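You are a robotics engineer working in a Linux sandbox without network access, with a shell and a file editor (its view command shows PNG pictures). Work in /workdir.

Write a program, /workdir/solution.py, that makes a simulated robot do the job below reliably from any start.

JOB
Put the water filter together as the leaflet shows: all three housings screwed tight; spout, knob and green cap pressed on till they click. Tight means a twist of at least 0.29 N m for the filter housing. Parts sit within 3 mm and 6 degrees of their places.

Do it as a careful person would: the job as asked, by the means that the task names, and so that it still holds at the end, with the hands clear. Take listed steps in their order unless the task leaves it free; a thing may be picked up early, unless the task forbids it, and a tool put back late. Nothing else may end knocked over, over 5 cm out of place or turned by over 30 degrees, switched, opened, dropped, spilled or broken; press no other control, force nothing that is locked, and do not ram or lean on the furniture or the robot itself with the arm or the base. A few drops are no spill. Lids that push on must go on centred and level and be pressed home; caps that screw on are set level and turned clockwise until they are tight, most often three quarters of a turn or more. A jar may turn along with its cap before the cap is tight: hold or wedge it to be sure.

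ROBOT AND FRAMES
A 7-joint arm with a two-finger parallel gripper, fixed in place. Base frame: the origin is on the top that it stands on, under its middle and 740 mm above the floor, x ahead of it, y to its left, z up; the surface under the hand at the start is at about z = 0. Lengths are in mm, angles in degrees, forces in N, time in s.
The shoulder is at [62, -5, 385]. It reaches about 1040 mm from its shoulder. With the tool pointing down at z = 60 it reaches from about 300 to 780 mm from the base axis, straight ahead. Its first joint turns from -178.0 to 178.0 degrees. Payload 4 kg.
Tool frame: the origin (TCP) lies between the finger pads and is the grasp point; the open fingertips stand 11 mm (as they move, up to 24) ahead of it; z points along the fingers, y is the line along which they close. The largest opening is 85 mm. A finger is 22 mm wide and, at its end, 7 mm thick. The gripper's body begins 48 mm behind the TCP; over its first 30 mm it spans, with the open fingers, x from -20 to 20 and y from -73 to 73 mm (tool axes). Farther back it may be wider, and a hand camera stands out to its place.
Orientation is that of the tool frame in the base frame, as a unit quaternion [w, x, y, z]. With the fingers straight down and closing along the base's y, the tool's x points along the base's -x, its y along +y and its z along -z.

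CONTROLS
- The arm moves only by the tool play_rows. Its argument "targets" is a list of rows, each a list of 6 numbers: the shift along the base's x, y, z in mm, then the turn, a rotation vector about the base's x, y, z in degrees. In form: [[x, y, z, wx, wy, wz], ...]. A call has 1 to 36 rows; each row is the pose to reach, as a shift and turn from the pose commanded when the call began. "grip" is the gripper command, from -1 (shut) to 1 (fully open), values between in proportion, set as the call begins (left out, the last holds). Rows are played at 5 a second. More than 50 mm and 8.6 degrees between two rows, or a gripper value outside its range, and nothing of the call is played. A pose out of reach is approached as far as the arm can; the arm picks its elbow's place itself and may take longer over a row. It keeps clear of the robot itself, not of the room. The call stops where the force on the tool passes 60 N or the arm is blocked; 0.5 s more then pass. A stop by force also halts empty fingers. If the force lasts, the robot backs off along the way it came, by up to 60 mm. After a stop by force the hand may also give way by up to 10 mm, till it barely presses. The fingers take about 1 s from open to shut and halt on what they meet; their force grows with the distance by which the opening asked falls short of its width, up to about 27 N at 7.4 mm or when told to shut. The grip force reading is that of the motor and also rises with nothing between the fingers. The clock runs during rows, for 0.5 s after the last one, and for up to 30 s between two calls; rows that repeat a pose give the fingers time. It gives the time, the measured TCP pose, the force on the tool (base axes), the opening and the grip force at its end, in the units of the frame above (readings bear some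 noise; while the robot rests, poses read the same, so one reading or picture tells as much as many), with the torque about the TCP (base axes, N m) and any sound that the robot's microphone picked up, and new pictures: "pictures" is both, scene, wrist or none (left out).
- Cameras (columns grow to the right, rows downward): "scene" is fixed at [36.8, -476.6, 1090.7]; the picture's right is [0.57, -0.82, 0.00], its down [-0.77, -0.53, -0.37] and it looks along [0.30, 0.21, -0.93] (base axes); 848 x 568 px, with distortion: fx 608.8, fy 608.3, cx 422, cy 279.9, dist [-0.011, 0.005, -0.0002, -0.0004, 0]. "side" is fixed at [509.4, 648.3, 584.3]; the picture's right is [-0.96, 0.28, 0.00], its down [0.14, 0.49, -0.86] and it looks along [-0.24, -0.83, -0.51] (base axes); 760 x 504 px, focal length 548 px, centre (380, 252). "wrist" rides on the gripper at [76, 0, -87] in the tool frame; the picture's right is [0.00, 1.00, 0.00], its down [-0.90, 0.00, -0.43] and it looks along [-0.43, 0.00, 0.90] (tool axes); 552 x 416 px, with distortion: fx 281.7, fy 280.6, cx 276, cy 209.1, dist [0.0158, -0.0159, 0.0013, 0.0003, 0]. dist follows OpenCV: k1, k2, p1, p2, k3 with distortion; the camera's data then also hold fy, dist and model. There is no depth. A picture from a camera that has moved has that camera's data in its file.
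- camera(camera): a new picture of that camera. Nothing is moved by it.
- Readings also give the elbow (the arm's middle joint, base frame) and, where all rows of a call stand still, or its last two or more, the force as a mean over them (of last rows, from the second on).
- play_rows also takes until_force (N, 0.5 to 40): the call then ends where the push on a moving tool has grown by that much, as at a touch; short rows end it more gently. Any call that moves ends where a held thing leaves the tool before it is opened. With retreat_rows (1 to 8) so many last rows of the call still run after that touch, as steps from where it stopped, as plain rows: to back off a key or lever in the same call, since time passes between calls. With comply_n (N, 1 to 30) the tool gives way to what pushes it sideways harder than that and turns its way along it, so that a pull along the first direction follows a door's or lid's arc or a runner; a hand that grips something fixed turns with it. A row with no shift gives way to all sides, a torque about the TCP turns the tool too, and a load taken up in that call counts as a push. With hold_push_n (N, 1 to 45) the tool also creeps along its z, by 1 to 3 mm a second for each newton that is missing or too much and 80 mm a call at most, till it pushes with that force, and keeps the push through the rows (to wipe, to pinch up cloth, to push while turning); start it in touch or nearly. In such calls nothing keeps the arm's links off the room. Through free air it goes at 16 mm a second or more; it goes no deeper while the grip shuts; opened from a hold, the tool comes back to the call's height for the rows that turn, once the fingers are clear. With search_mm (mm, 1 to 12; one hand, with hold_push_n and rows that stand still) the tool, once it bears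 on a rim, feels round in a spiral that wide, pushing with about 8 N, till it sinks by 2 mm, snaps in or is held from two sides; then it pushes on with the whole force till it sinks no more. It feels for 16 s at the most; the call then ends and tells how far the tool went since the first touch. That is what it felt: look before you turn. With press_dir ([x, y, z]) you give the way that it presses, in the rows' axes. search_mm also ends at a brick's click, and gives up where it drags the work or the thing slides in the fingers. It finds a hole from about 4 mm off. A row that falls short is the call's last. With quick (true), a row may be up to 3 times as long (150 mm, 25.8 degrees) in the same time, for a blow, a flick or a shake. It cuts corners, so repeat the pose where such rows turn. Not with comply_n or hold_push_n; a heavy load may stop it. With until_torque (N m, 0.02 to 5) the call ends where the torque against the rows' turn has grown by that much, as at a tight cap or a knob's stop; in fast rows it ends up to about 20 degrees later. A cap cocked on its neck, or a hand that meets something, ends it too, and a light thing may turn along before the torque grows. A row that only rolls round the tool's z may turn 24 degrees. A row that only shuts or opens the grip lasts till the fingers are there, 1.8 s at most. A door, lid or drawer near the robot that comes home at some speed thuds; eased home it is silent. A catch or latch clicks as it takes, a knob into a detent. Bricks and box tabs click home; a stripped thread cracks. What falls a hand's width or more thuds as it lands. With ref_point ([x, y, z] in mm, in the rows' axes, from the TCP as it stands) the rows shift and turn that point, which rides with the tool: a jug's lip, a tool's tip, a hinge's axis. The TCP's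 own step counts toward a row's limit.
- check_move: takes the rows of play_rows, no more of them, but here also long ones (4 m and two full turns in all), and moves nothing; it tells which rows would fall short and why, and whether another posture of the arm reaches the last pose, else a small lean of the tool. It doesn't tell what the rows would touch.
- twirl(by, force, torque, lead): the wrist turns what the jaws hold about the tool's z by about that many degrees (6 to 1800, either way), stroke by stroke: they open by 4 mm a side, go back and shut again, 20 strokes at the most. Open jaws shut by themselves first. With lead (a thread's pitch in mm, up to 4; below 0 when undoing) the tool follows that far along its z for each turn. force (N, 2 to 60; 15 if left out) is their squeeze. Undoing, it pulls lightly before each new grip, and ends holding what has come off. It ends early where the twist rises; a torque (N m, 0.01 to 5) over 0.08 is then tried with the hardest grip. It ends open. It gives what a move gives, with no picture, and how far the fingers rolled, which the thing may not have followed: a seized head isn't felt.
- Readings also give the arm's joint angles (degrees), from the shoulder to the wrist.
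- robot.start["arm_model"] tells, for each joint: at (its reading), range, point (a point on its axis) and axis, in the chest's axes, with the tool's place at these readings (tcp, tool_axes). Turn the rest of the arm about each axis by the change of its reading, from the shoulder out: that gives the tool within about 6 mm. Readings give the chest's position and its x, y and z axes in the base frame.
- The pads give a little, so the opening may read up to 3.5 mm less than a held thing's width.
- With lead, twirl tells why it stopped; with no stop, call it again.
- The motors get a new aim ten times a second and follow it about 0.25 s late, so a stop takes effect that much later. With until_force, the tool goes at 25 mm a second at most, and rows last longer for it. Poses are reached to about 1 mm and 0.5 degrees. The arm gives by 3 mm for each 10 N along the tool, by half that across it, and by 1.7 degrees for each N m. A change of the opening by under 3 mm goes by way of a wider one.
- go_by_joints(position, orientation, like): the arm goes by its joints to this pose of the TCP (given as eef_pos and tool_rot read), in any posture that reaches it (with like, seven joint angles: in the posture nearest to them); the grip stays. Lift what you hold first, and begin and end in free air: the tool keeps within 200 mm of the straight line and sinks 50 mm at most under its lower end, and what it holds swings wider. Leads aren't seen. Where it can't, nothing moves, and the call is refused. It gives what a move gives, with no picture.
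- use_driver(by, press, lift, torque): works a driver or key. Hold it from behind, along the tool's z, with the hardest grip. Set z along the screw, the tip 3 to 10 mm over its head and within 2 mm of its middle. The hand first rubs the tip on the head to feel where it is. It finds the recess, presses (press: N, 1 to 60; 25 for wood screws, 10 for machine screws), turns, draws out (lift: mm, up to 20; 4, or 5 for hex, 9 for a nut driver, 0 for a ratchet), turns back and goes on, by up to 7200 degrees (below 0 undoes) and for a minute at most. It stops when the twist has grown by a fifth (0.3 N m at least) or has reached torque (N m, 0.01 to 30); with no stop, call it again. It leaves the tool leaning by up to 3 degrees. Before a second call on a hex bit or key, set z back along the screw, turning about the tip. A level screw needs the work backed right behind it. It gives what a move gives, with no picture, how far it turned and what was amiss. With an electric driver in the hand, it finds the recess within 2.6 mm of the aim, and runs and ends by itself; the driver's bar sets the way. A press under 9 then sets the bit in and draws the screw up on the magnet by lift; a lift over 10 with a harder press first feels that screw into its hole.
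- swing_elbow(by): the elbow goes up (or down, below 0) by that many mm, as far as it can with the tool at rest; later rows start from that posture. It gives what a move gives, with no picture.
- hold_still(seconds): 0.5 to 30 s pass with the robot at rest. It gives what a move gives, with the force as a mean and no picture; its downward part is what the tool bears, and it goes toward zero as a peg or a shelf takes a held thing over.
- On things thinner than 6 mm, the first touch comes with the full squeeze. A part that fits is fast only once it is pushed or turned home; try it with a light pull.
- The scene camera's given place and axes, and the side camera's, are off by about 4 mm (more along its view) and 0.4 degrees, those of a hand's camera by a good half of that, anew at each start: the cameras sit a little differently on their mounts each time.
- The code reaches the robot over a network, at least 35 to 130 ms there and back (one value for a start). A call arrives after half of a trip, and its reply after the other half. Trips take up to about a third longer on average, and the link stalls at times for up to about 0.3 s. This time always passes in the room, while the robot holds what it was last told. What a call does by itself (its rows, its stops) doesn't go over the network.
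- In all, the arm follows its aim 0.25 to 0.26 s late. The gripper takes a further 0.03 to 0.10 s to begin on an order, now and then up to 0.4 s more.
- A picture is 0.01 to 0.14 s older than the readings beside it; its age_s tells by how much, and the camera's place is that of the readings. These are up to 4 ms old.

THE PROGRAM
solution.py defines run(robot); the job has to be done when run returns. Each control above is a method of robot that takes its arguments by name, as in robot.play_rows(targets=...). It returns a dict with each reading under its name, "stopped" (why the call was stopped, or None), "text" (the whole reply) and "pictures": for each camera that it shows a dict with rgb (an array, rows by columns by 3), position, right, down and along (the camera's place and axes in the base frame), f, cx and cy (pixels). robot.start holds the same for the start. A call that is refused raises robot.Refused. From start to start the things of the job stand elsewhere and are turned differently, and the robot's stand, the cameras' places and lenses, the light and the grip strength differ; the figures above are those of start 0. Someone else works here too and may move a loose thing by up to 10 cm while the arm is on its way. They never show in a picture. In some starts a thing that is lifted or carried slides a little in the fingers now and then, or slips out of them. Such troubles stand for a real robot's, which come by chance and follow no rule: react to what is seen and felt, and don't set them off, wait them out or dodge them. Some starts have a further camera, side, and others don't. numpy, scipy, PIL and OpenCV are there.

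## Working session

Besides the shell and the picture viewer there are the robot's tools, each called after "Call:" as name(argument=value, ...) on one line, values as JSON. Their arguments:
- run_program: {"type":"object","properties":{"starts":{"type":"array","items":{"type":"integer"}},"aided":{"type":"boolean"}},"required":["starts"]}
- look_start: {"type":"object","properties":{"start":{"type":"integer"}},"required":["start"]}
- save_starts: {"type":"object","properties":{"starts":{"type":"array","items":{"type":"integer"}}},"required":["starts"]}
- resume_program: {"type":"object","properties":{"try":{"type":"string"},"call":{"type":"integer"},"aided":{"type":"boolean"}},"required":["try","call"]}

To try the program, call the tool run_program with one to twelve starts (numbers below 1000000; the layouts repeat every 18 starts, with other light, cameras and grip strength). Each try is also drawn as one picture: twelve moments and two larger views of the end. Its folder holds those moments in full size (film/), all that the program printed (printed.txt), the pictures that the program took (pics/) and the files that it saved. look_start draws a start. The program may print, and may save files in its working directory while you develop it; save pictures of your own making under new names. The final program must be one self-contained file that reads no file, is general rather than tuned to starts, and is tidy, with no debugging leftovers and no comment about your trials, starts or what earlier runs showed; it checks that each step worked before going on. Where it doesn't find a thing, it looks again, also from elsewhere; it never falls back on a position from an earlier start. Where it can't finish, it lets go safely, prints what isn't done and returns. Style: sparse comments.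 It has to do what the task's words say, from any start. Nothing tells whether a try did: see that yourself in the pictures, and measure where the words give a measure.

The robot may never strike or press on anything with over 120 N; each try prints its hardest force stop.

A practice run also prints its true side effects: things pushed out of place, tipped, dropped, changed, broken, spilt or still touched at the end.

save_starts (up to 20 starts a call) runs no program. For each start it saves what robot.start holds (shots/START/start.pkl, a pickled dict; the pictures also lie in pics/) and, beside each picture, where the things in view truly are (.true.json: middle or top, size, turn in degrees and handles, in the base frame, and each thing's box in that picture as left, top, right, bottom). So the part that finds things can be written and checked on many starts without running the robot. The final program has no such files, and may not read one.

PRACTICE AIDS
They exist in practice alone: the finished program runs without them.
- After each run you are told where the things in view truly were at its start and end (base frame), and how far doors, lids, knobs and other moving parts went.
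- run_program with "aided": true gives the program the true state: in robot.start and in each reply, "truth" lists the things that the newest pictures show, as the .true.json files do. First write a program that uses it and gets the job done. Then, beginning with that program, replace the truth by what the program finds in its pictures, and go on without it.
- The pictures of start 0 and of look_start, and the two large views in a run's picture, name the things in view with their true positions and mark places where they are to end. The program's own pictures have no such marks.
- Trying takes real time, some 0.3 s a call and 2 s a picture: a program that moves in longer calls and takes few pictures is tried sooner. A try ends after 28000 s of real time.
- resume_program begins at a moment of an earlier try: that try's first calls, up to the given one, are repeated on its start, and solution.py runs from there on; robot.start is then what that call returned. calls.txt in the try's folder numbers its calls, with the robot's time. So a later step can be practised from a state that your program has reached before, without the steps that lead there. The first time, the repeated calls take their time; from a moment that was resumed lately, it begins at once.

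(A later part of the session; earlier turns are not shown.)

```bash
cd /workdir && sed -n 420,520p src/90_job.py && cat src/30_motion.py src/40_room.py
```

```text
    def advance(self, seat):
        """Fits a part to the seat, or else does something toward that."""
        scene = self.scene
        for part in scene.parts:
            if part.lost:
                return self.look_for(part)
        if seat is SEATS[0] and self.elbow_room([np.zeros(3)])[0] < 1.6:
            return self.slide_base()
        goals = seat.goals(scene.base)
        loose = [part for part in scene.parts if part.kind is seat.kind and not part.seat]
        part = loose[0]
        if len(loose) > 1:
            part = min(loose, key=lambda part: -NO_GOOD * (self.on_seat(part) is seat)
                       + (self.plan_grasp(part, goals, seat.entry) or [NO_GOOD])[0])
        if part.kind in (KNOB, STOPPER, SPOUT) and not part.upset and not self.inspect(part):
            raise Trouble(f'the {part.kind.name} is not where it was')
        off = inv(scene.base @ seat.place) @ part.T
        on = lean_of(off) < 8 and np.linalg.norm(off[:2, 3]) < 4 and off[2, 3] < 4.5
        if on and part.kind is RING:
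            return self.finish(part, seat)
        if lean_of(part.T) < 50 and (grasp := self.plan_grasp(part, goals, seat.entry)):
            if on:
                self.take_hold(part, grasp)
                self.lower(self.aim, seat.push, 10, 0.6)
            else:
                self.pick(part, grasp)
                self.insert(seat)
            return self.finish(part, seat)
        moves = [(part, self.rests(part, HERE)), (part, self.beds(part))]
        moves += [(other, self.rests(other, HERE)) for other in scene.neighbours(part) if other.kind is not SPOUT]
        if not any(self.move(*move) for move in moves):
            part.lost = True
            raise Trouble(f'the {part.kind.name} is out of reach')

    def recover(self):
        """Gets the hand free and empty."""
        part = self.held
        if part and self.gripping(part.kind):
            return self.put_aside()
        if part:
            part.T, part.lost, part.upset, self.held = self.pose @ self.hold, True, True, None
            self.note(self.robot.hold_still(seconds=2))
        self.aim = self.pose
        self.rise(max(0, min(80, 190 - self.aim[2, 3])))

    def work(self):
        troubled, tries = False, collections.Counter()
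        while seats := self.open_seats():
            tries[seats[0]] += 1
            if tries[seats[0]] > 16:
                raise Hopeless(f'the {seats[0].kind.name} could not be fitted')
            try:
                if troubled:
                    self.recover()
                troubled = False
                if self.scene and self.scene.parts:
                    self.advance(seats[0])
                else:
                    self.survey()
            except (Trouble, self.robot.Refused) as trouble:
                print(f'Trying again, as {trouble}.')
                troubled = True

    def let_go(self):
        """Puts down what is held, at worst straight below the hand."""
        for _ in range(2):
            with contextlib.suppress(Trouble, self.robot.Refused):
                return self.recover()
        with contextlib.suppress(Trouble, self.robot.Refused):
            if self.held:
                self.touch(shift(z=-self.aim[2, 3]) @ self.aim, 4, 4)
                self.release()

    def withdraw(self):
        with contextlib.suppress(Trouble, self.robot.Refused):
            if self.scene and self.scene.base is not None:
                self.look(apply(self.scene.base, Z * DECK), 450)


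def run(robot):
    fitter = Fitter(robot)
    try:
        fitter.work()
    except Hopeless as reason:
        fitter.let_go()
        print(f'Giving up, as {reason}. Not fitted:', ', '.join(seat.kind.name for seat in fitter.open_seats()))
    else:
        print('The water filter is put together.')
    fitter.withdraw()
# ---------------------------------------------------------------- moving

class Mover:
    """Keeps track of the commanded pose and of what was heard, and finds ways through free air."""

    def __init__(self, robot):
        self.robot = robot
        self.arm = Arm(robot.start)
        self.sounds = []
        self.dice = np.random.default_rng(0)
        self.bias = np.zeros(3)
        self.note(robot.start)
        self.aim = self.pose
        self.opening = self.gap

    def note(self, reply):
        self.reply = reply
        self.stopped = reply['stopped'] or ('out of reach' if 'out of reach' in reply['text'] else '')
        w, *v = reply['tool_rot']
        self.pose = shift(*reply['eef_pos'] - self.bias)
        self.pose[:3, :3] = Rotation.from_quat([*v, w]).as_matrix()
        self.joints = np.array(reply['joint angles'], float)
        self.force = np.array(reply.get('mean force', reply['ft_force']), float)
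        self.gap = reply['finger_gap']
        self.sounds += re.findall(r'snap|click|pop|crack|thud', str(reply.get('heard', '')))

    def play(self, poses, opening=None, **options):
        """One call. Tells whether all of its rows were played."""
        rows = [[*(T[:3, 3] - self.aim[:3, 3]), *rotvec(T[:3, :3] @ self.aim[:3, :3].T)] for T in poses]
        if opening is not None:
            self.opening = float(np.clip(opening, 0, 85))
            options['grip'] = self.opening / 42.5 - 1
        self.note(self.robot.play_rows(targets=np.round(rows, 3).tolist(), pictures='none', **options))
        if "row's line" in self.stopped:
            way = np.array([T for A, B in zip([self.aim] + poses, poses) for T in between(A, B, 0.2, 1)])
            self.aim = way[np.linalg.norm(way[:, :3, 3] - self.pose[:3, 3], axis=1).argmin()]
        else:
            self.aim = self.pose if self.stopped else poses[-1]
        if 'left the tool' in self.stopped:
            raise Trouble('a part slipped out of the fingers')
        return not self.stopped

    def follow(self, poses, **options):
        for first in range(0, len(poses), 30):
            if not self.play(poses[first:first + 30], **options):
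                raise Trouble(f'a move ended early: {self.stopped}')

    def line(self, T, step=30.0, **options):
        self.follow(between(self.aim, T, step), **options)

    def rise(self, height, step=20.0):
        self.line(shift(z=height) @ self.aim, step)

    def grip(self, opening):
        self.play([self.aim] * 2, opening)

    def touch(self, T, force, step):
        """Goes toward T until the push has grown by force. Tells whether it did."""
        poses = between(self.aim, T, step, 2)
        return not all(self.play(poses[k:k + 36], until_force=force) for k in range(0, len(poses), 36))

    def settle(self, T, within=0.5):
        """Circles in on T, so that no joint is left sticking short of it."""
        spiral = [shift(*r * np.array([np.cos(a), np.sin(a), 0.4 * np.sin(a / 2)])) @ T
                  for a, r in zip(np.arange(8) * np.pi / 2, np.linspace(1.3, 0.2, 8))]
        for _ in range(4):
            if np.linalg.norm((self.pose - T)[:2, 3]) < within and np.linalg.norm(self.aim - T) < 0.01:
                return
            self.follow(between(self.aim, T, 4, 2) + spiral + [T])

    def swing(self, T, posture):
        x, y, z, w = Rotation.from_matrix(T[:3, :3]).as_quat()
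        try:
            self.note(self.robot.go_by_joints(position=(T[:3, 3] + self.bias).tolist(),
                                              orientation=[w, x, y, z], like=posture.tolist()))
        except self.robot.Refused:
            poses = [self.aim]
            for via in [*self.arm.forward(joint_way([self.joints, posture], 8))[0][:-1], T]:
                poses += between(poses[-1], via)
            return self.follow(poses[1:])
        self.aim = self.pose if self.stopped else T
        if self.stopped:
            raise Trouble(f'a move ended early: {self.stopped}')

    def routes(self, goal, posture):
        """Postures to pass on the way to the goal, straight or over a height, the shortest route first."""
        arm = self.arm
        begin = arm.solve(self.aim, self.joints)[0][0]
        raised = []
        for T, q in ((self.aim, begin), (goal, posture)):
            ups, spare = arm.solve([shift(z=height) @ T for height in (35, 80, 150)], q)
            raised.append([[]] + [[up] for up in ups[spare > -1]])
        middles = [[]]
        for lean, bend in ((30, 112), (16, 105), (8, 100), (22, 88), (0, 118)):
            over = [np.clip([q[0], lean, 0, bend, 0, 180 - lean - bend, q[6] + q[4] * np.cos(np.radians(q[5]))],
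                            arm.low, arm.high) for q in (begin, posture)]
            middles += [over, [(over[0] + over[1]) / 2]]
        return sorted((np.array([begin, *a, *middle, *b, posture]) for a in raised[0] for b in raised[1]
                       for middle in middles), key=lambda q: (np.abs(np.diff(q, axis=0)).max(1) + 15).sum())

    def plan(self, goal, posture, spheres, solids):
        """The first route that keeps clear, or else the best one, bent until it does."""
        arm, routes = self.arm, self.routes(goal, posture)

        def room(q):
            return np.minimum(room_to_spare(spheres, arm.forward(q)[0], solids + ROBOT_BODY), arm.room(q, solids))

        def lack(route):
            way = joint_way(route, 2)
            at = arm.forward(way)[0][:, :3, 3]
            wanted = np.minimum(*(end - 1 + 0.1 * np.linalg.norm(at - T[:3, 3], axis=1)
                                  for end, T in zip(ends, (self.aim, goal))))
            lacks = np.maximum(np.minimum(wanted, 20) - room(way), 0)
            return lacks.max() + lacks.sum() / 20

        ends, lacks = room(routes[0][[0, -1]]), []
        for route in routes:
            lacks.append(lack(route))
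            if lacks[-1] == 0:
                return route
        best, least = routes[np.argmin(lacks)], min(lacks)
        for _ in range(250):
            if least < 2:
                break
            route, k = best.copy(), self.dice.integers(1, len(best))
            if len(best) < 7 and (k == len(best) - 1 or self.dice.random() < 0.2):
                route = np.insert(best, k, (best[k - 1] + best[k]) / 2, 0)
            k = min(k, len(route) - 2)
            route[k] = np.clip(route[k] + self.dice.normal(0, 1, 7) * self.dice.uniform(2, 12), arm.low, arm.high)
            if route[k, 3] > 14 and (less := lack(route)) < least - 0.2:
                best, least = route, less
        if least > 9:
            raise NoWay('there is no free way')
        return best

    def travel(self, goal, posture, spheres, solids):
        stops = joint_way(self.plan(goal, posture, spheres, solids), [70, 40, 90, 60, 400, 90, 400])
        for q in stops[:-1]:
            self.swing(self.arm.forward(q)[0][0], q)
        self.swing(goal, posture)


def joint_way(postures, step):
    """Postures on the straight joint moves from one to the next, without the first."""
    counts = (np.abs(np.diff(postures, axis=0)) / step).max(1).astype(int) + 1
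    return np.vstack([np.linspace(a, b, n + 1)[1:] for a, b, n in zip(postures, postures[1:], counts)])



# ---------------------------------------------------------------- the counter

def furniture(F):
    """What stands around the work, in the frame of the ring rack: x toward the back wall."""
    return {
        'counter': Solid(F, (-2000, -2000, -100), (2000, 2000, 0)),
        'back wall': Solid(F, (478, -2000, 0), (600, 2000, 2000)),
        'side wall': Solid(F, (-2000, -1200, 0), (2000, -1025, 2000)),
        'towel': Solid(F, (-800, -1200, 50), (-190, -935, 450)),
        'shelf': Solid(F, (225, -2000, 700), (600, 2000, 2000)),
        'leaflet': Solid(F @ shift(273) @ turn(Y, 27.5), (0, -548, 0), (6, -116, 306)),
        'easel': Solid(F, (380, -548, 0), (480, -116, 200)),
        'easel foot': Solid(F, (280, -548, 0), (480, -116, 6)),
        'first jar': post(F @ shift(171, -907), 24, 0, 91),
        'front jars': Solid(F, (219, -945, 0), (415, -885, 91)),
        'back jars': Solid(F, (146, -1030, 0), (415, -945, 91)),
        'green tray': Solid(F, (258, 92, 0), (480, 375, 30)),
        'yellow cloth': Solid(F, (270, 120, 0), (480, 345, 80)),
        'white tray': Solid(F, (-25, 135, 0), (250, 362, 55)),
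    }
```

```bash
cd /workdir && cat src/50_view.py src/60_parts.py
```

```text
# ---------------------------------------------------------------- pictures

def camera_pose(picture):
    T = shift(*picture['position'])
    T[:3, :3] = Rotation.from_matrix(np.transpose([picture['right'], picture['down'], picture['along']])).as_matrix()
    return T


class View:
    """A picture with its camera, and what of the hand is in the way."""

    def __init__(self, picture, hand=()):
        self.rgb = cv2.GaussianBlur(picture['rgb'] * np.float32([1, 1, 1.06]), (0, 0), 0.6)
        self.level = np.percentile(self.rgb[::4, ::4].mean(2), 70)
        self.T = camera_pose(picture)
        self.hand = list(hand)
        self.focal = np.array([picture['f'], picture.get('fy', picture['f'])])
        self.centre = np.array([picture['cx'], picture['cy']]) - 0.5
        self.dist = np.array(picture.get('dist', np.zeros(5)), float)

    @property
    def eye(self):
        return self.T[:3, 3]

    def project(self, points, T=None):
        T = self.T if T is None else T
        p = (np.asarray(points, float) - T[:3, 3]) @ T[:3, :3]
        depth = np.maximum(p[..., 2], 1)
        x, y = np.clip(p[..., 0] / depth, -30, 30), np.clip(p[..., 1] / depth, -30, 30)
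        k1, k2, p1, p2, k3 = self.dist
        r2 = np.minimum(x * x + y * y, 2)
        gain = 1 + r2 * (k1 + r2 * (k2 + r2 * k3))
        bent = np.stack([x * gain + 2 * p1 * x * y + p2 * (r2 + 2 * x * x),
                         y * gain + 2 * p2 * x * y + p1 * (r2 + 2 * y * y)], -1)
        return bent * self.focal + self.centre

    def sees(self, points, solids=()):
        pixels = self.project(points)
        seen = ((pixels > 4) & (pixels < np.array(self.rgb.shape[1::-1]) - 5)).all(-1)
        if seen.any():
            middle = points[seen].mean(0)
            spread = np.linalg.norm(points[seen] - middle, axis=1).max()
            ray, spacing = np.linspace(middle, self.eye, 30), np.linalg.norm(middle - self.eye) / 58
            for solid in [*self.hand, *solids]:
                if (solid.distance(ray) < np.linspace(spread, 0, 30) + spacing).any():
                    seen[seen] = ~solid.hides(points[seen], self.eye)
        return seen

    def sample(self, pixels):
        flat = np.reshape(pixels, (-1, 2)).astype(np.float32)
        grid = np.resize(flat, (len(flat) // 512 + 1, 512, 2))
        values = cv2.remap(self.rgb, grid[..., 0], grid[..., 1], cv2.INTER_LINEAR, borderMode=cv2.BORDER_REPLICATE)
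        return values.reshape(-1, 3)[:len(flat)].reshape(*pixels.shape[:-1], 3)

    def tints(self, rgb):
        """Logarithms of red over green, of blue over green and of the brightness within this picture."""
        r, g, b = np.moveaxis(np.log((rgb + 6) / self.level), -1, 0)
        return r - g, b - g, (r + g + b) / 3


def ramp(x, low, high):
    return np.clip((x - low) / (high - low), 0, 1)


# Mixes of red, green and blue that are higher on a piece than around it; ANY is for whatever change.
PALE, BLUE, RED, GREEN, ORANGE = (-0.8, 0, 1), (-1, 0, 1), (1, -2, 1), (-1, 2, -1), (1.3, -1, -1)
DARK = (-0.33, -0.33, -0.33)
ANY = ((0.5, 1.2), (0.5, 0), (0.5, -1.2))


def contrast(step, channel):
    step = step @ np.float32(channel)
    return np.linalg.norm(step, axis=-1) if channel is ANY else step


class Hull:
    """A convex piece, told from what is behind it by a channel."""

    def __init__(self, cloud, channel):
        self.cloud, self.channel = cloud, channel

    def outline(self, view, T):
        """Points of the silhouette in the thing's frame, and their outward normals in the picture."""
        pixels = view.project(apply(T, self.cloud))
        order = cv2.convexHull(pixels.astype(np.float32), returnPoints=False)[:, 0]
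        order = np.append(order, order[0])
        along = np.append(0, np.cumsum(np.linalg.norm(np.diff(pixels[order], axis=0), axis=1) + 1e-9))
        marks = np.linspace(0, along[-1], int(np.clip(along[-1] / 3, 24, 160)), endpoint=False)
        points = np.stack([np.interp(marks, along, self.cloud[order, k]) for k in range(3)], 1)
        tangent = unit(np.diff(pixels[order], axis=0))[np.searchsorted(along, marks, 'right') - 1]
        return points, tangent[:, ::-1] * [1, -1]


class Disc:
    """A round face or hole, seen only from the side that it faces."""

    def __init__(self, middle, radius, channel, facing=1):
        self.middle, self.channel, self.facing = np.array(middle, float), channel, facing
        self.cloud = self.middle + circle(radius)

    def outline(self, view, T):
        if unit(apply(inv(T), view.eye) - self.middle)[2] * self.facing < 0.35:
            return np.zeros((0, 3)), np.zeros((0, 2))
        return Hull.outline(self, view, T)


class Tube:
    """A round tube along a line of points."""

    def __init__(self, line, radius, channel):
        self.cloud, self.radius, self.channel = line, radius, channel

    def outline(self, view, T):
        across = np.cross(unit(np.gradient(self.cloud, axis=0)), unit(apply(inv(T), view.eye) - self.cloud))
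        side_on = np.linalg.norm(across, axis=1) > 0.35
        line, across = self.cloud[side_on], self.radius * unit(across[side_on])
        points = np.vstack([line + across, line - across])
        return points, unit(view.project(apply(T, points)) - view.project(apply(T, np.vstack([line, line]))))


class Shape:
    """What a thing looks like. Its cores may hide its own pieces; no piece is thinner than twice its depth."""

    def __init__(self, pieces, cores=(), depth=4.0, colour=None):
        self.pieces, self.cores, self.depth, self.colour = pieces, cores, depth, colour

    def outlines(self, view, T, solids):
        solids = [*solids, *(core.at(T) for core in self.cores)]
        for k, piece in enumerate(self.pieces):
            points, normals = piece.outline(view, T)
            seen = view.sees(apply(T, points), solids)
            yield k, points[seen], normals[seen], len(seen)


def likeness(views, shape, T, offsets, solids):
    """How well the thing would match the views at T, shifted by each of the small offsets."""
    match, seen = np.zeros((len(shape.pieces), len(offsets))), np.full(len(shape.pieces), 1e-6)
    for view in views:
        for k, points, normals, count in shape.outlines(view, T, solids):
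            if len(points):
                share, every = len(points) / count, count // 32 + 1
                points, normals = apply(T, points[::every]), normals[::every]
                pixels = view.project(points + offsets[:, None])
                across = normals * shape.depth * view.focal[0] / np.linalg.norm(points - view.eye, axis=1)[:, None]
                inside, outside = view.sample(pixels - across), view.sample(pixels + across)
                step = contrast(inside - outside, shape.pieces[k].channel) / ((inside + outside).mean(-1) / 2 + 15)
                coloured = shape.colour(*view.tints(inside)) if shape.colour and k == 0 else 1
                match[k] += share * (ramp(step, 0.03, 0.25) * coloured).mean(1)
                seen[k] += share
    weights = np.minimum(seen, 1) * np.where(np.arange(len(seen)), 0.5, 1)
    return np.exp(weights @ np.log(match / seen[:, None] + 0.02) / weights.sum()) * seen[0] / (seen[0] + 0.25)


def find_edges(view, pixels, normals, channel, reach):
    """Where the channel falls most steeply along each normal: the offset in pixels, and the fall."""
    s = np.arange(-reach - 1.5, reach + 1.6, 0.5)
    profile = view.sample(pixels[:, None] + s[:, None] * normals[:, None])
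    fall = contrast(profile[:, :-4] - profile[:, 4:], channel) / (profile.mean((1, 2))[:, None] + 15)
    s = s[3:-3]
    peaks = fall[:, 1:-1] * ((fall[:, 1:-1] >= fall[:, :-2]) & (fall[:, 1:-1] >= fall[:, 2:]))
    rows, k = np.arange(len(fall)), (np.sqrt(np.maximum(peaks, 0)) * (1 - 0.4 * (s / reach) ** 2)).argmax(1)
    a, b, c = fall[rows, k], fall[rows, k + 1], fall[rows, k + 2]
    return s[k] + 0.25 * np.clip((c - a) / np.maximum(2 * b - a - c, 1e-6), -1, 1), peaks[rows, k]


def moved(p):
    return shift(*p[:3]) @ turn(p[3:6])


class Fit:
    """Moves a thing until its outlines lie on edges in the views.

    It may shift and turn in the frame axes by about leeway; with six more figures the camera's mount may too.
    Blur makes a piece look a little thicker or thinner, which is allowed for.
    score is the share of the visible outline that lies on an edge, seen how many whole outlines are visible.
    """

    def __init__(self, views, shape, T, leeway, solids=(), axes=None, reaches=(7, 4, 2.5, 2)):
        leeway = np.array([*leeway, *np.zeros(12)][:12] + [0.2] * len(shape.pieces))
        free = np.flatnonzero(leeway)
        axes = T if axes is None else axes
        local, p = inv(axes) @ T, np.zeros(len(leeway))

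        def misses(p):
            pose, mount = axes @ moved(p) @ local, moved(p[6:])
            return np.concatenate([((view.project(apply(pose, points), view.T @ mount) - pixels) * normals).sum(1)
                                   + p[12 + k] for view, k, points, pixels, normals, _ in found])

        self.T, self.mount, self.score, self.seen = T, HERE, 0.0, 0.0
        for reach in reaches:
            found, self.seen = [], 0.0
            for view in views:
                outlines = list(shape.outlines(view, self.T, solids))
                self.seen += sum(len(entry[1]) for entry in outlines) / (sum(entry[3] for entry in outlines) + 1e-6)
                for k, points, normals, _ in outlines:
                    if len(points):
                        pixels = view.project(apply(self.T, points), view.T @ self.mount) + p[12 + k] * normals
                        offset, fall = find_edges(view, pixels, normals, shape.pieces[k].channel, reach)
                        found.append((view, k, points, pixels + offset[:, None] * normals, normals, fall))
            if not found:
                self.score = 0.0
                return
            sure = ramp(np.concatenate([entry[-1] for entry in found]), 0.02, 0.09)
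            for _ in range(3):
                miss = misses(p)
                weight = sure / (1 + (miss / (0.25 * reach)) ** 2) / reach
                J = np.stack([misses(p + 0.1 * np.eye(len(p))[k]) - miss for k in free], 1) * 10
                p[free] -= np.linalg.solve(J.T * weight @ J + np.diag(leeway[free] ** -2.0),
                                           J.T * weight @ miss + p[free] / leeway[free] ** 2)
            self.T, self.mount = axes @ moved(p) @ local, moved(p[6:])
            self.score = float(np.mean(sure * ramp(np.abs(misses(p)), 1.3, 0.6)))
            self.p = p


# ---------------------------------------------------------------- the parts

def drum(radius, low, high, rounding=1.0):
    edge = rounding * np.array([(0, 1), (0.3, 0.3), (1, 0)])
    return np.vstack([circle(radius - inset, z, 36) for inset, depth in edge for z in (low + depth, high - depth)])


def rounded_box(length, width, radius, levels):
    """Points round a box with round corners; levels are pairs of a height and an inset."""
    rims = [apply(turn(Z, 7.5), circle(radius - inset, z, 24)) for z, inset in levels]
    return np.vstack([rim + np.sign(rim) * [length / 2 - radius, width / 2 - radius, 0] for rim in rims])


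def grey(u, v):
    return ramp(np.hypot(u, v), 0.3, 0.18)


def blue(u, v, w):
    return ramp(v - u, 0.25, 0.45)


class Kind(Shape):
    """A kind of part, in a frame at its foot.

    drums: radius, foot and top of the cylinders that it fills; mark: a point that shows its colour when it stands;
    falls: the leans at which it can rest after a fall; grips: a height on its axis and how far the fingertips pass it.
    """

    def __init__(self, name, pieces, colour, drums, mark, falls, grips, depth=4.0):
        super().__init__(pieces, [post(HERE, r - 2, low + 1.5, high - 4) for r, low, high in drums], depth, colour)
        self.name, self.mark, self.falls, self.grips = name, np.array(mark, float), falls, grips
        self.blocks = [post(HERE, *size) for size in drums]
        self.radius, self.height = max(size[0] for size in drums), max(size[2] for size in drums)
        self.width, self.doubt, self.leans = 2 * self.radius, 0.15, (0,)
        self.points = np.vstack([circle(r, z, 12) for r, low, high in drums
                                 for z in np.linspace(low, high, int((high - low) / 20) + 2)])


def cartridge(name, channel, colour):
    return Kind(f'{name} cartridge',
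                [Hull(drum(18, 0, 90.2, 0.5), channel), Disc((0, 0, 90.2), 6.6, DARK), Disc((0, 0, 0), 6.6, DARK, -1)],
                colour, [(17.5, 0, 92)], (12, 0, 92), (0, 90), [(70, 10), (58, 8), (80, 8)])


CAP = Kind('vent cap', [Hull(drum(8.4, 0, 14.8), GREEN)], lambda u, v, w: ramp(-u - v, 0.3, 0.55),
           [(9, 0, 14.5)], (0, 0, 8), (0, 90), [(9, 5), (9.5, 3), (9.5, 1), (5, 3)], 3.5)
KNOB = Kind('knob', [Hull(drum(13, 0.5, 18), ANY), Disc((0, 0, 18), 12.3, ANY), Disc((0, 0, 0), 12.6, ANY, -1)],
            lambda u, v, w: grey(u, v), [(13, 0, 20)], (0, 0, 11), (0, 90), [(11, 7), (12, 4), (14, 2), (7, 4)])
RING = Kind('ring', [Tube(circle(27, 2), 2, RED)], lambda u, v, w: ramp(u + v, 0.12, 0.3),
            [(29, 0, 4)], (27, 0, 2), (0,), [(2, 4), (2, 1.5)], 2.0)
RING.cores = []
SEDIMENT = cartridge('sediment', ANY, lambda u, v, w: grey(u, v) * ramp(w, -0.6, -0.3))
CARBON = cartridge('carbon', DARK, lambda u, v, w: grey(u / 1.5, v / 1.5) * ramp(w, -0.4, -0.7))
MINERAL = cartridge('mineral', ORANGE, lambda u, v, w: ramp(u - v, 0.7, 0.95))
CARTRIDGES = (SEDIMENT, CARBON, MINERAL)
STOPPER = Kind('stopper', [Hull(drum(12.5, 6, 16.1, 1.5), BLUE), Hull(drum(5.7, 0, 6.5), BLUE)], blue,
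               [(13, 6.5, 16.5), (5.7, 0, 8)], (0, 0, 11.5), (0, 41, 90, 180), [(11.5, 3.5), (12.5, 2), (13, 0.5)])
STOPPER.leans = (0, 41)
HOUSING = Kind('housing', [Hull(drum(28.4, 98, 116.2, 1.4), BLUE), Hull(drum(28.6, 0, 21.5), BLUE)], blue,
               [(29, 0, 119)], (0, 0, 112), (0, 90, 180), [(110, 11), (88, 11), (12, 11)], 2.5)
HOUSING.cores = [post(HERE, 27, 99.5, 114.5)]

SPOUT_LINE = np.array([(0, 0, z) for z in np.arange(34, 105, 2.5)]
                      + [(30 - 30 * np.cos(a), 0, 105 + 30 * np.sin(a)) for a in np.linspace(0, np.pi, 36)]
                      + [(60, 0, z) for z in np.arange(102.5, 90, -2.5)])
SPOUT = Kind('spout', [Tube(SPOUT_LINE, 5.1, ANY), Hull(drum(10.5, 0, 30), ANY)], None,
             [(10.5, 0, 30), (5.5, 30, 112)], (0, 0, 15), (90, -90), [(102, 10), (58, 4)], 3.0)
SPOUT.blocks += [Solid(HERE, (0, -5.5, 105), (65, 5.5, 141)), post(shift(60), 6, 88, 110)]
SPOUT.cores += [Solid(shift(*point), (-3, -3, -3), (3, 3, 3)) for point in SPOUT_LINE[32::3]]
SPOUT.points = np.vstack([SPOUT.points, SPOUT_LINE[28::5]])
SPOUT.height, SPOUT.width = 141, 10.5
SEDIMENT.doubt = KNOB.doubt = SPOUT.doubt = 0.35

NECKS = [(-108, 14), (-22, 14), (64, 14)]
DECK = 40.0
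NECK = Kind('neck', [Disc((0, 0, 12.2), 20.4, DARK)], None, [(25.5, 0, 12)], (0, 0, 12), (0,), [(9, 5), (9, 2.5)])
NECK.cores = []
BASE = Shape([Hull(rounded_box(310, 130, 7.5, [(0, 5), (2.2, 2.2), (7.5, 0), (32.5, 0), (35.4, 0.6), (37.8, 2.2),
                                               (39.4, 4.6), (40, 7.4)]), PALE)]
             + [Disc((*neck, 52), 20.4, DARK) for neck in NECKS], depth=5.0)
BASE_BLOCKS = [Solid(HERE, (-155, -65, 0), (155, 65, DECK)), Solid(HERE, (-114, 60, 10), (-102, 85, 30)),
               post(shift(126, 30), 5, DECK, 58), post(shift(122, -36), 3, DECK, 50), post(shift(-65, -44), 5, DECK, 49),
               *(post(shift(*neck), *size) for neck in NECKS for size in ((24.5, DECK, 52), (5.5, DECK, 58)))]

TRAY = Shape([Hull(rounded_box(311.5, 251.5, 18, [(0, 12), (10, 0), (12, 1)]), PALE)], depth=5.0)
TRAY_FLOOR = Solid(HERE, (-150, -120, 0), (150, 120, 4))
TRAY_RIMS = [Solid(turn(Z, yaw), (x - 8, -y, 0), (x, y, 13))
             for yaw, x, y in ((0, 156, 126), (180, 156, 126), (90, 126, 156), (270, 126, 156))]
RAILS = [Solid(HERE, (x - 2.5, -113, 0), (x + 2.5, 113, 12)) for x in (-116.5, -92.5)]
RACK = shift(-104.5)
```

```bash
cd /workdir && cat src/70_scene.py src/80_look.py
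```

```text
# ---------------------------------------------------------------- finding things

class Part:
    """A part: lost while it is not where it was thought to be, upset once it may lie in any way."""

    def __init__(self, kind, T, lost=False):
        self.kind, self.T, self.seat = kind, T, None
        self.lost, self.upset, self.turned = lost, False, 0

    @property
    def middle(self):
        return apply(self.T, Z * self.kind.height / 2)

    @property
    def leans(self):
        return self.kind.falls if self.upset else self.kind.leans

    def solids(self):
        return [block.at(self.T) for block in self.kind.blocks]


def grid(xs, ys, step, z=0.0):
    x, y = np.meshgrid(np.arange(*xs, step), np.arange(*ys, step))
    return np.stack([x, y, np.full(x.shape, float(z))], -1)


def row_of_three(view, plane, channel, radius, others, spacing, solids=()):
    """The middle of the best row of three circles that stand out from the other radii, its y along the row."""
    step = np.linalg.norm(plane[0, 1] - plane[0, 0])
    rgb = view.sample(view.project(plane))
    image = contrast(rgb, channel) / (rgb.mean(-1) + 15)
    distance = np.linalg.norm(grid((-40, 40.1), (-40, 40.1), step), axis=-1)
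    bands = [np.float32(np.abs(distance - r) < 2) for r in (radius, *others)]
    means = [cv2.filter2D(image, -1, band / band.sum()) for band in bands]
    response = (means[0] - np.max(means[1:], 0)) * view.sees(plane, solids)
    near = cv2.dilate(response, np.ones((3, 3)))
    rows, columns = np.nonzero((response == cv2.dilate(response, np.ones((15, 15)))) & (response > 0.03))
    if not len(rows):
        return 0.0, HERE
    ways = np.round(circle(spacing / step, 0, 360)[:180]).astype(int)
    score = np.min([near[np.clip(rows[:, None] + s * ways[:, 1], 0, len(near) - 1),
                         np.clip(columns[:, None] + s * ways[:, 0], 0, near.shape[1] - 1)] for s in (-1, 0, 1)], 0)
    k = score.max(1).argmax()
    way = ways[score[k] >= score[k].max() - 0.01]
    way = (way * np.sign(way @ way[0])[:, None]).mean(0)
    along = way[0] * (plane[0, 1] - plane[0, 0]) + way[1] * (plane[1, 0] - plane[0, 0])
    return score[k].max(), shift(*plane[rows[k], columns[k], :2]) @ turn(Z, heading(along) - 90)


def grounded(kind, T, point):
    """A part turned like T, with that point of it over the origin and its lowest one at height 0."""
    return shift(*-apply(T, point)[:2], -apply(T, kind.points)[:, 2].min()) @ T


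def resting(kind, lean):
    """The poses in which a part can rest at that lean, and the point over the origin that shows its colour."""
    mark = kind.mark if lean == 0 else kind.pieces[0].cloud.mean(0)
    yaws = [0] if lean % 180 == 0 else np.arange(0, 180 if kind in (CAP, *CARTRIDGES) else 360, min(15, 600 / kind.height))
    poses = [grounded(kind, turn(Z, yaw) @ turn(X, lean), mark) for yaw in yaws]
    if kind is RING:
        poses = [shift(z=height) @ poses[0] for height in (4, 0, 8)]
    return poses, apply(poses[0], mark)


def flipped(kind, T):
    return T @ shift(z=kind.pieces[0].cloud[:, 2].max()) @ turn(X, 180)


def hollowness(T, views):
    """How much darker the middle of a small part's foot looks than its rim."""
    middle, rim = apply(T, circle(1.5, 0, 4)), apply(T, circle(7.2, 0, 16))
    return max((1 - view.sample(view.project(middle)).mean() / np.median(view.sample(view.project(rim)).mean(1))
                for view in views if unit(view.eye - T[:3, 3]) @ T[:3, 2] < -0.3 and view.sees(middle).all()), default=0.42)


def sweep(views, shape, poses, spots, solids, count, size=30):
    """The best few places among the poses, shifted to each of the spots."""
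    cells = {}
    for spot in spots:
        cells.setdefault((spot[0] // size, spot[1] // size, spot[2]), []).append(spot)
    found = []
    for cell in map(np.array, cells.values()):
        middle = cell.mean(0)
        for T in poses:
            near = [view for view in views if view.sees(apply(shift(*middle) @ T, shape.pieces[0].cloud[::7])).any()]
            scores = likeness(near, shape, shift(*middle) @ T, cell - middle, solids)
            found.append((scores.max(), shift(*cell[scores.argmax()]) @ T))
    return sorted(found, key=lambda entry: -entry[0])[:count]


class Scene:
    """What is known of the counter."""

    def __init__(self, room):
        self.room, self.trays, self.parts = room, [], []
        self.base = self.stand = None

    def floors(self):
        return [TRAY_FLOOR.at(T) for T in self.trays] + [furniture(self.room)['counter']]

    def fixtures(self, but=None):
        solids = [solid for name, solid in furniture(self.room).items() if name != 'counter']
        solids += [rim.at(T) for T in self.trays for rim in TRAY_RIMS]
        solids += [rail.at(T) for T in self.trays[:1] for rail in RAILS]
        return solids + ([] if self.base is None or but is BASE else [block.at(self.base) for block in BASE_BLOCKS])

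    def others(self, but):
        return [part for part in self.parts if part is not but and not part.lost]

    def neighbours(self, part):
        """The loose parts close to this one, the nearest first."""
        loose = sorted(self.others(part), key=lambda other: np.linalg.norm(other.middle - part.middle))
        return [other for other in loose if not other.seat and np.linalg.norm(other.middle - part.middle) < 160]

    def solids(self, but=None):
        return self.fixtures(but) + [solid for part in self.others(but) for solid in part.solids()]

    def screens(self, but=None):
        """What may hide a part."""
        return ROBOT_BODY + self.fixtures(but) + [solid for part in self.others(but) if part.kind is not RING
                                                  for solid in part.solids()]

    def move_base(self, T):
        for part in self.parts:
            if part.seat:
                part.T = T @ inv(self.base) @ part.T
        self.base = T

    def on_floor(self, spots):
        spots = spots * [1, 1, 0]
        for floor in self.floors()[:-1] + ([] if self.base is None else [BASE_BLOCKS[0].at(self.base)]):
            spots[floor.distance(spots + Z) < 0, 2] = 2 * floor.half[2]
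        return spots

    def counter(self, step):
        return self.on_floor(apply(self.room, grid((-330, 470), (-1010, 360), step).reshape(-1, 3)))

    def around(self, point, reach, step):
        spots = grid((-reach, reach + 0.1), (-reach, reach + 0.1), step).reshape(-1, 3)
        return self.on_floor(point + spots[np.linalg.norm(spots, axis=1) <= reach])

    def free_spot(self, part, foot):
        """A roomy place near the part, at an easy distance from the robot's foot."""
        spots = self.on_floor(apply(self.room, grid((-120, 230), (-850, 100), 15).reshape(-1, 3)))
        cost = 0.1 * np.linalg.norm(spots - part.middle, axis=1)
        cost += 0.5 * np.maximum(np.abs(np.linalg.norm((spots - foot)[:, :2], axis=1) - 450) - 70, 0)
        for height, room, weight in ((10, 85, 2), (220, 240, 0.5)):
            least = np.min([solid.distance(spots + height * Z) for solid in self.solids(part) + ROBOT_BODY], 0)
            cost += weight * np.maximum(room - least, 0)
        return spots[cost.argmin()]

    def spout_stand(self):
        """Where the spout is kept, on a peg in the second tray."""
        flip = 180 * (self.trays[1][:3, 0] @ self.room[:3, 0] < 0)
        return self.trays[1] @ turn(Z, flip) @ shift(-20.3, 46.8, 3) @ turn(Z, -90) @ turn(Y, 1.5)

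    def has_room(self, part, T):
        points = apply(T, np.vstack([part.kind.points, Z * part.kind.height / 2]))
        return all(solid.distance(points).min() > -4 for solid in self.solids(part)) and all(
            np.linalg.norm(other.middle - points[-1]) > 10 for other in self.others(part))

    def shows(self, part, views):
        """Tells whether the views leave it likely that the part is where it was."""
        fit = Fit(views, part.kind, part.T, (2, 2, 0), self.screens(part), shift(*part.middle))
        return fit.seen < 0.55 or fit.score > 0.3

    def place_room(self, views):
        fit = Fit(views, TRAY, self.room @ inv(RACK), (10, 10, 0, 0, 0, 4), ROBOT_BODY, reaches=(12, 8, 4, 2))
        if fit.score > 0.5:
            self.room, self.trays[:1] = fit.T @ RACK, [fit.T]
        return fit.score > 0.5

    def judge(self, part, views, T, leeway, reaches=(4, 2.5, 2)):
        """Fits the part from T. The worth of the fit tells how much that is like it."""
        kind, screens = part.kind, self.screens(part)
        fit = Fit(views, kind, T, leeway, screens, shift(*apply(T, Z * kind.height / 2)), reaches)
        fit.worth = fit.score * likeness(views, kind, fit.T, np.zeros((1, 3)), screens)[0]
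        return fit

    def candidates(self, part, views, spots):
        """Fits of the likeliest places for a part, the best first."""
        kind, screens, found = part.kind, self.screens(part), []
        for lean in part.leans:
            poses, mark = resting(kind, lean)
            marks = spots + mark
            good = np.ones(len(spots), bool)
            if kind.colour:
                seen = np.array([view.sees(marks) for view in views])
                shown = np.array([kind.colour(*view.tints(view.sample(view.project(marks)))) > 0.5 for view in views])
                good = (seen & shown).any(0)
                seen = np.array([view.sees(marks[good], screens) for view in views])
                good[good] = (seen & shown[:, good]).sum(0) > (0 if kind is RING else 0.55) * seen.sum(0)
            for solid in self.solids(part) + ROBOT_BODY:
                near = good & (solid.distance(marks) < kind.radius + kind.height)
                if len(poses) == 1:
                    good[near] = solid.distance(spots[near, None] + apply(poses[0], kind.points)).min(1) > -4
                good[near] &= solid.distance(marks[near]) > -4 * (kind is RING)
            found += sweep(views, kind, poses, spots[good], screens, 8)
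        fits = [self.judge(part, views, T, (3, 3, 0) if abs(T[2, 2]) > 0.99 and kind is not RING else ANY_WAY)
                for _, T in sorted(found, key=lambda entry: -entry[0])[:12]]
        return sorted((fit for fit in fits if self.has_room(part, fit.T)), key=lambda fit: -fit.worth)


ANY_WAY = (3, 3, 2, 5, 5, 10)


def find_box(views, shape, spots, yaws, screens, flips=(0, 180)):
    """The best fit of a tray or the base with its middle at one of the spots."""
    places = sweep(views, Shape(shape.pieces[:1], depth=5), [turn(Z, yaw) for yaw in yaws], spots, screens, 3, 100)
    return max((Fit(views, shape, T @ turn(Z, flip), (6, 6, 0, 0, 0, 3), screens) for _, T in places for flip in flips),
               key=lambda fit: fit.score)


# ---------------------------------------------------------------- looking

CAMERA = shift(75.6, 0, -87.2) @ turn(Y, -25.48) @ turn(Z, 90)
SIGHT = unit(np.array([-0.26, 0, 0.966]))
WANTED = 3 * [HOUSING] + [MINERAL, CARBON] + 3 * [STOPPER] + [CAP, SEDIMENT, KNOB]


class Looker(Mover):
    """Takes the pictures from which the scene is known."""

    def __init__(self, robot):
        super().__init__(robot)
        self.scene = None
        self.mount = HERE
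        self.offsets = []
        self.held, self.hold = None, HERE

    def picture(self):
        picture = self.robot.camera(camera='wrist')['pictures']['wrist']
        self.pose = camera_pose(picture) @ inv(CAMERA)
        self.offsets.append(self.reply['eef_pos'] - self.pose[:3, 3])
        self.bias = np.median(self.offsets, 0)
        if self.held:
            self.held.T = self.pose @ self.hold
        view = View(picture, hand_solids(self.pose, self.gap))
        view.T = view.T @ self.mount
        return view

    def spheres(self):
        load = apply(self.hold, self.held.kind.points) if self.held else np.zeros((0, 3))
        return np.vstack([hand_spheres(self.gap), np.c_[load, np.full((len(load), 2), 3)]])

    def obstacles(self):
        last_seen = [solid for part in self.scene.parts if part.lost for solid in part.solids()]
        return self.scene.solids(self.held) + self.scene.floors() + last_seen

    def go(self, goal, posture):
        self.travel(goal, posture, self.spheres(), self.obstacles())

    def look(self, point, distance, along=-Z, yaw=None):
        """A picture of the point from about that far, as nearly along that way as the arm can take it."""
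        turns = np.array([turn(Z, a) @ turn(X, side) @ pointing(0, tilt) for a in range(-180, 180, 15)
                          for tilt in (-30, -15, 0, 15, 30, 45) for side in (0, 20, -20, 35, -35)])
        cost = np.degrees(np.arccos(np.clip(turns[:, :3, :3] @ SIGHT @ unit(along), -1, 1)))
        if yaw is not None:
            cost += np.abs(wrap(heading(-turns[:, :3, 0]) - yaw)) / 3
        solids, spheres = self.obstacles(), self.spheres()
        screens = [solid for solid in self.scene.screens(self.held) if solid.distance(point) > 12]
        for farther in (1, 1.3, 1.7):
            poses = shift(*point) @ turns @ shift(*-(CAMERA[:3, 3] + SIGHT * distance * farther))
            postures, spare = self.arm.solve(poses)
            good = spare > 0
            good[good] = np.minimum(room_to_spare(spheres, poses[good], solids + ROBOT_BODY),
                                    self.arm.room(postures[good], solids)) > 15
            order = (cost + 0.1 * np.abs(postures - self.joints).max(1)).argsort()
            for k in order[good[order]][:60]:
                eye = apply(poses[k], CAMERA[:3, 3])
                if not any(solid.hides(point + circle(12, 0, 6), eye).any() for solid in screens):
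                    with contextlib.suppress(NoWay):
                        self.go(poses[k], postures[k])
                        return [self.picture()]
        return []

    def look_round(self, point, distance, slant, turns=(0, -110), first=None):
        """Pictures of the point from several sides."""
        first = heading(self.aim[:3, 3] - point) if first is None else first
        ways = [apply(turn(Z, first + yaw), (-slant, 0, -1)) for yaw in turns]
        return [view for way in ways for view in self.look(point, distance, way, heading(way))]

    def find_room(self):
        """Finds the rack of rings, which tells where the trays, the walls and the leaflet are."""
        views = [View(picture) for name, picture in self.robot.start['pictures'].items() if name != 'wrist']
        plane, foot = grid((-500, 900), (-900, 900), 2, 14), self.arm.foot * [1, 1, 0]
        for azimuth in (heading(self.aim[:3, 3] - foot), 20, 55, -20, 85):
            T = shift(*foot) @ turn(Z, azimuth) @ shift(300, 0, 330) @ pointing(90)
            self.swing(T, self.arm.solve(T)[0][0])
            views += [self.picture(), View(self.robot.camera(camera='scene')['pictures']['scene'])]
            score, room = max((row_of_three(view, plane, RED, 27, (19, 35), 81, ROBOT_BODY) for view in views),
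                              key=lambda row: row[0])
            if score > 0.15:
                self.scene = Scene(room if apply(inv(room), foot)[0] < 0 else room @ turn(Z, 180))
                return
            views = []
        raise Hopeless('the rings were not found')

    def overview(self, x=110, distance=450):
        room = self.scene.room
        ys = sorted((50, -150, -340, -560, -780), key=lambda y: y * (apply(inv(room), self.aim[:3, 3])[1] < -365 or -1))
        yaws = heading(room[:3, 1]) + np.array([0, 180])
        return [view for y in ys for view in self.look(apply(room, (x, y, 0)), distance, yaw=min(
            yaws, key=lambda yaw: abs(wrap(yaw - heading(-self.aim[:3, 0])))))]

    def find_furnishings(self, views):
        scene = self.scene
        if not scene.place_room(views):
            return False
        base, tray = (find_box(views, shape, apply(scene.room, grid(xs, ys, 6).reshape(-1, 3)),
                               heading(scene.room[:3, 0]) + np.arange(-yaw, yaw + 1, 4), scene.screens(BASE))
                      for shape, xs, ys, yaw in ((BASE, (-20, 220), (-440, -240), 90), (TRAY, (20, 190), (-780, -580), 20)))
        if base.score < 0.5 or tray.score < 0.4:
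            return False
        scene.base, scene.trays[1:] = base.T, [tray.T]
        return True

    def calibrate(self, views):
        """Measures the base from several sides, and with it how the camera sits on the hand."""
        scene, first = self.scene, heading(-self.aim[:3, 0])
        for x, yaw in ((70, 0), (0, 180), (-70, 90), (0, -90)):
            views += self.look(apply(scene.base, (x, 0, DECK)), 270, yaw=first + yaw)
        fit = Fit(views, BASE, scene.base, (8, 8, 0, 0, 0, 4, 2, 2, 2.5, 0.3, 0.3, 0.3), ROBOT_BODY)
        if fit.score < 0.6:
            raise Hopeless('the base could not be measured')
        scene.base, self.mount = fit.T, self.mount @ fit.mount
        for view in views:
            view.T = view.T @ fit.mount
        scene.place_room(views)
        scene.trays[1] = Fit(views, TRAY, scene.trays[1], (5, 5, 0, 0, 0, 2), scene.screens()).T

    def survey(self):
        self.find_room()
        views = self.overview()
        if not self.find_furnishings(views):
            views += self.overview(30, 400)
            if not self.find_furnishings(views):
                raise Hopeless('the base and the trays were not found')
        self.calibrate(views)
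        scene = self.scene
        scene.stand = scene.spout_stand()
        scene.parts = [Part(RING, scene.room @ shift(0, y, 12)) for y in (-81, 0, 81)] + [Part(SPOUT, scene.stand)]
        scene.parts += [Part(kind, scene.trays[kind in (HOUSING, CAP, KNOB)], lost=True) for kind in WANTED]
        for x in (0, 230, None):
            self.gather(views)
            if x is None or not any(part.lost for part in scene.parts):
                return
            views = views + self.overview(x, 380)

    def gather(self, views):
        """Gives the lost parts the places at which the views show them."""
        scene, fits = self.scene, {}
        for part in [part for part in scene.parts if part.lost]:
            if part.kind not in fits:
                fits[part.kind] = scene.candidates(part, views, scene.counter(3.5))
            for fit in fits[part.kind]:
                if part.lost and fit.worth > part.kind.doubt and scene.has_room(part, fit.T):
                    part.T, part.lost = fit.T, False

    def measure_base(self, x=0.0):
        """Measures the base anew, and looks for it if it has been moved."""
        scene = self.scene
        point = apply(scene.base, (x, 0, DECK))
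        views = self.look_round(point, 290, 0.35, (0, 180), heading(scene.base[:3, 1]))
        fit = Fit(views, BASE, scene.base, (5, 5, 0, 0, 0, 3), scene.screens(BASE), reaches=(10, 6, 3, 2))
        self.debug('base', None, fit, views)
        if fit.score < 0.55:
            wide = views + self.look_round(point, 450, 0.2)
            spots = scene.base[:3, 3] + grid((-120, 121), (-120, 121), 6).reshape(-1, 3)
            fit = find_box(wide, BASE, spots, heading(scene.base[:3, 0]) + np.arange(-44, 45, 4), ROBOT_BODY, (0,))
            if fit.score < 0.4:
                raise Trouble('the base was not found')
            scene.move_base(fit.T)
            views = self.look_round(apply(scene.base, (x, 0, DECK)), 290, 0.35, (0, 180), heading(scene.base[:3, 1]))
            fit = Fit(views, BASE, scene.base, (5, 5, 0, 0, 0, 3), scene.screens(BASE))
        scene.move_base(fit.T)
        return views

    def inspect(self, part, perches=()):
        """Looks closely at a part to learn how it lies, on a floor or at one of the perches. Tells whether it is there."""
        kind, scene = part.kind, self.scene
        first = heading(part.T[:3, 0]) + 55 if kind is SPOUT else None
        part.lost = False
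        views = self.look_round(part.middle, 175 + 0.5 * kind.height, 0.8 if part.upset else 0.7,
                                (0, -90, 180, 90) if part.upset else (0, -110), first)
        fits = [scene.judge(part, views, T, ANY_WAY, (10, 6, 3, 2)) for T in perches or [part.T]]
        fit = max(fits, key=lambda fit: fit.worth)
        if views and kind is not SPOUT:
            spots = scene.around(part.middle, 12 + max(kind.height / 2, kind.mark[0]), 2)
            fit = next((new for new in scene.candidates(part, views, spots) if new.worth > fit.worth - 0.15), fit)
        self.debug('inspect', part, fit, views)
        part.lost = fit.worth < kind.doubt
        if not part.lost:
            part.T = self.right_way_up(part, fit.T, views) if part.upset else fit.T
        return not part.lost

    def right_way_up(self, part, T, views):
        """Tells the ends of a part apart by its hole."""
        kind = part.kind
        if kind in (CAP, KNOB):
            self.say(f'hole {hollowness(T, views):.2f} {hollowness(flipped(kind, T), views):.2f}')
            if hollowness(flipped(kind, T), views) > hollowness(T, views):
                return flipped(kind, T)
        return T

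    def find_again(self, part):
        """Looks for a lost part near where it was, then all over the counter."""
        scene, kind = self.scene, part.kind
        last, refuted = part.T, []
        place = part.middle * [1, 1, 0]
        views = self.look_round(place, 340, 0.3, (0, 120))
        for other in scene.others(part):
            self.doubt(other, views)
        for reach in (130, 300, None, None):
            spots = scene.around(place, reach, 3) if reach else scene.counter(3.5)
            for fit in scene.candidates(part, views, spots)[:4] if views else []:
                part.T = fit.T
                self.debug('again', part, fit, views)
                if fit.worth > 0.6 * kind.doubt and all(np.linalg.norm(part.middle - p) > 15 for p in refuted):
                    refuted.append(part.middle)
                    if self.inspect(part):
                        return
            part.upset = part.upset or reach != 300
            views += self.look_round(place, 480, 0.4, (0, 120, 240)) if reach == 130 else self.overview(0 if reach else 200, 420)
        part.T = last
        raise Hopeless(f'the {kind.name} was not found')

    def doubt(self, part, views):
        """Takes a part for lost if the views do not show it, nor, for a fitted one, a closer look."""
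        scene = self.scene
        if scene.shows(part, views) or part.seat and scene.shows(part, self.look_round(part.middle, 230, 0.5)):
            return
        self.say(f'DOUBT {part.kind.name}')
        part.lost, part.upset, part.seat = True, part.upset or bool(part.seat), None
```

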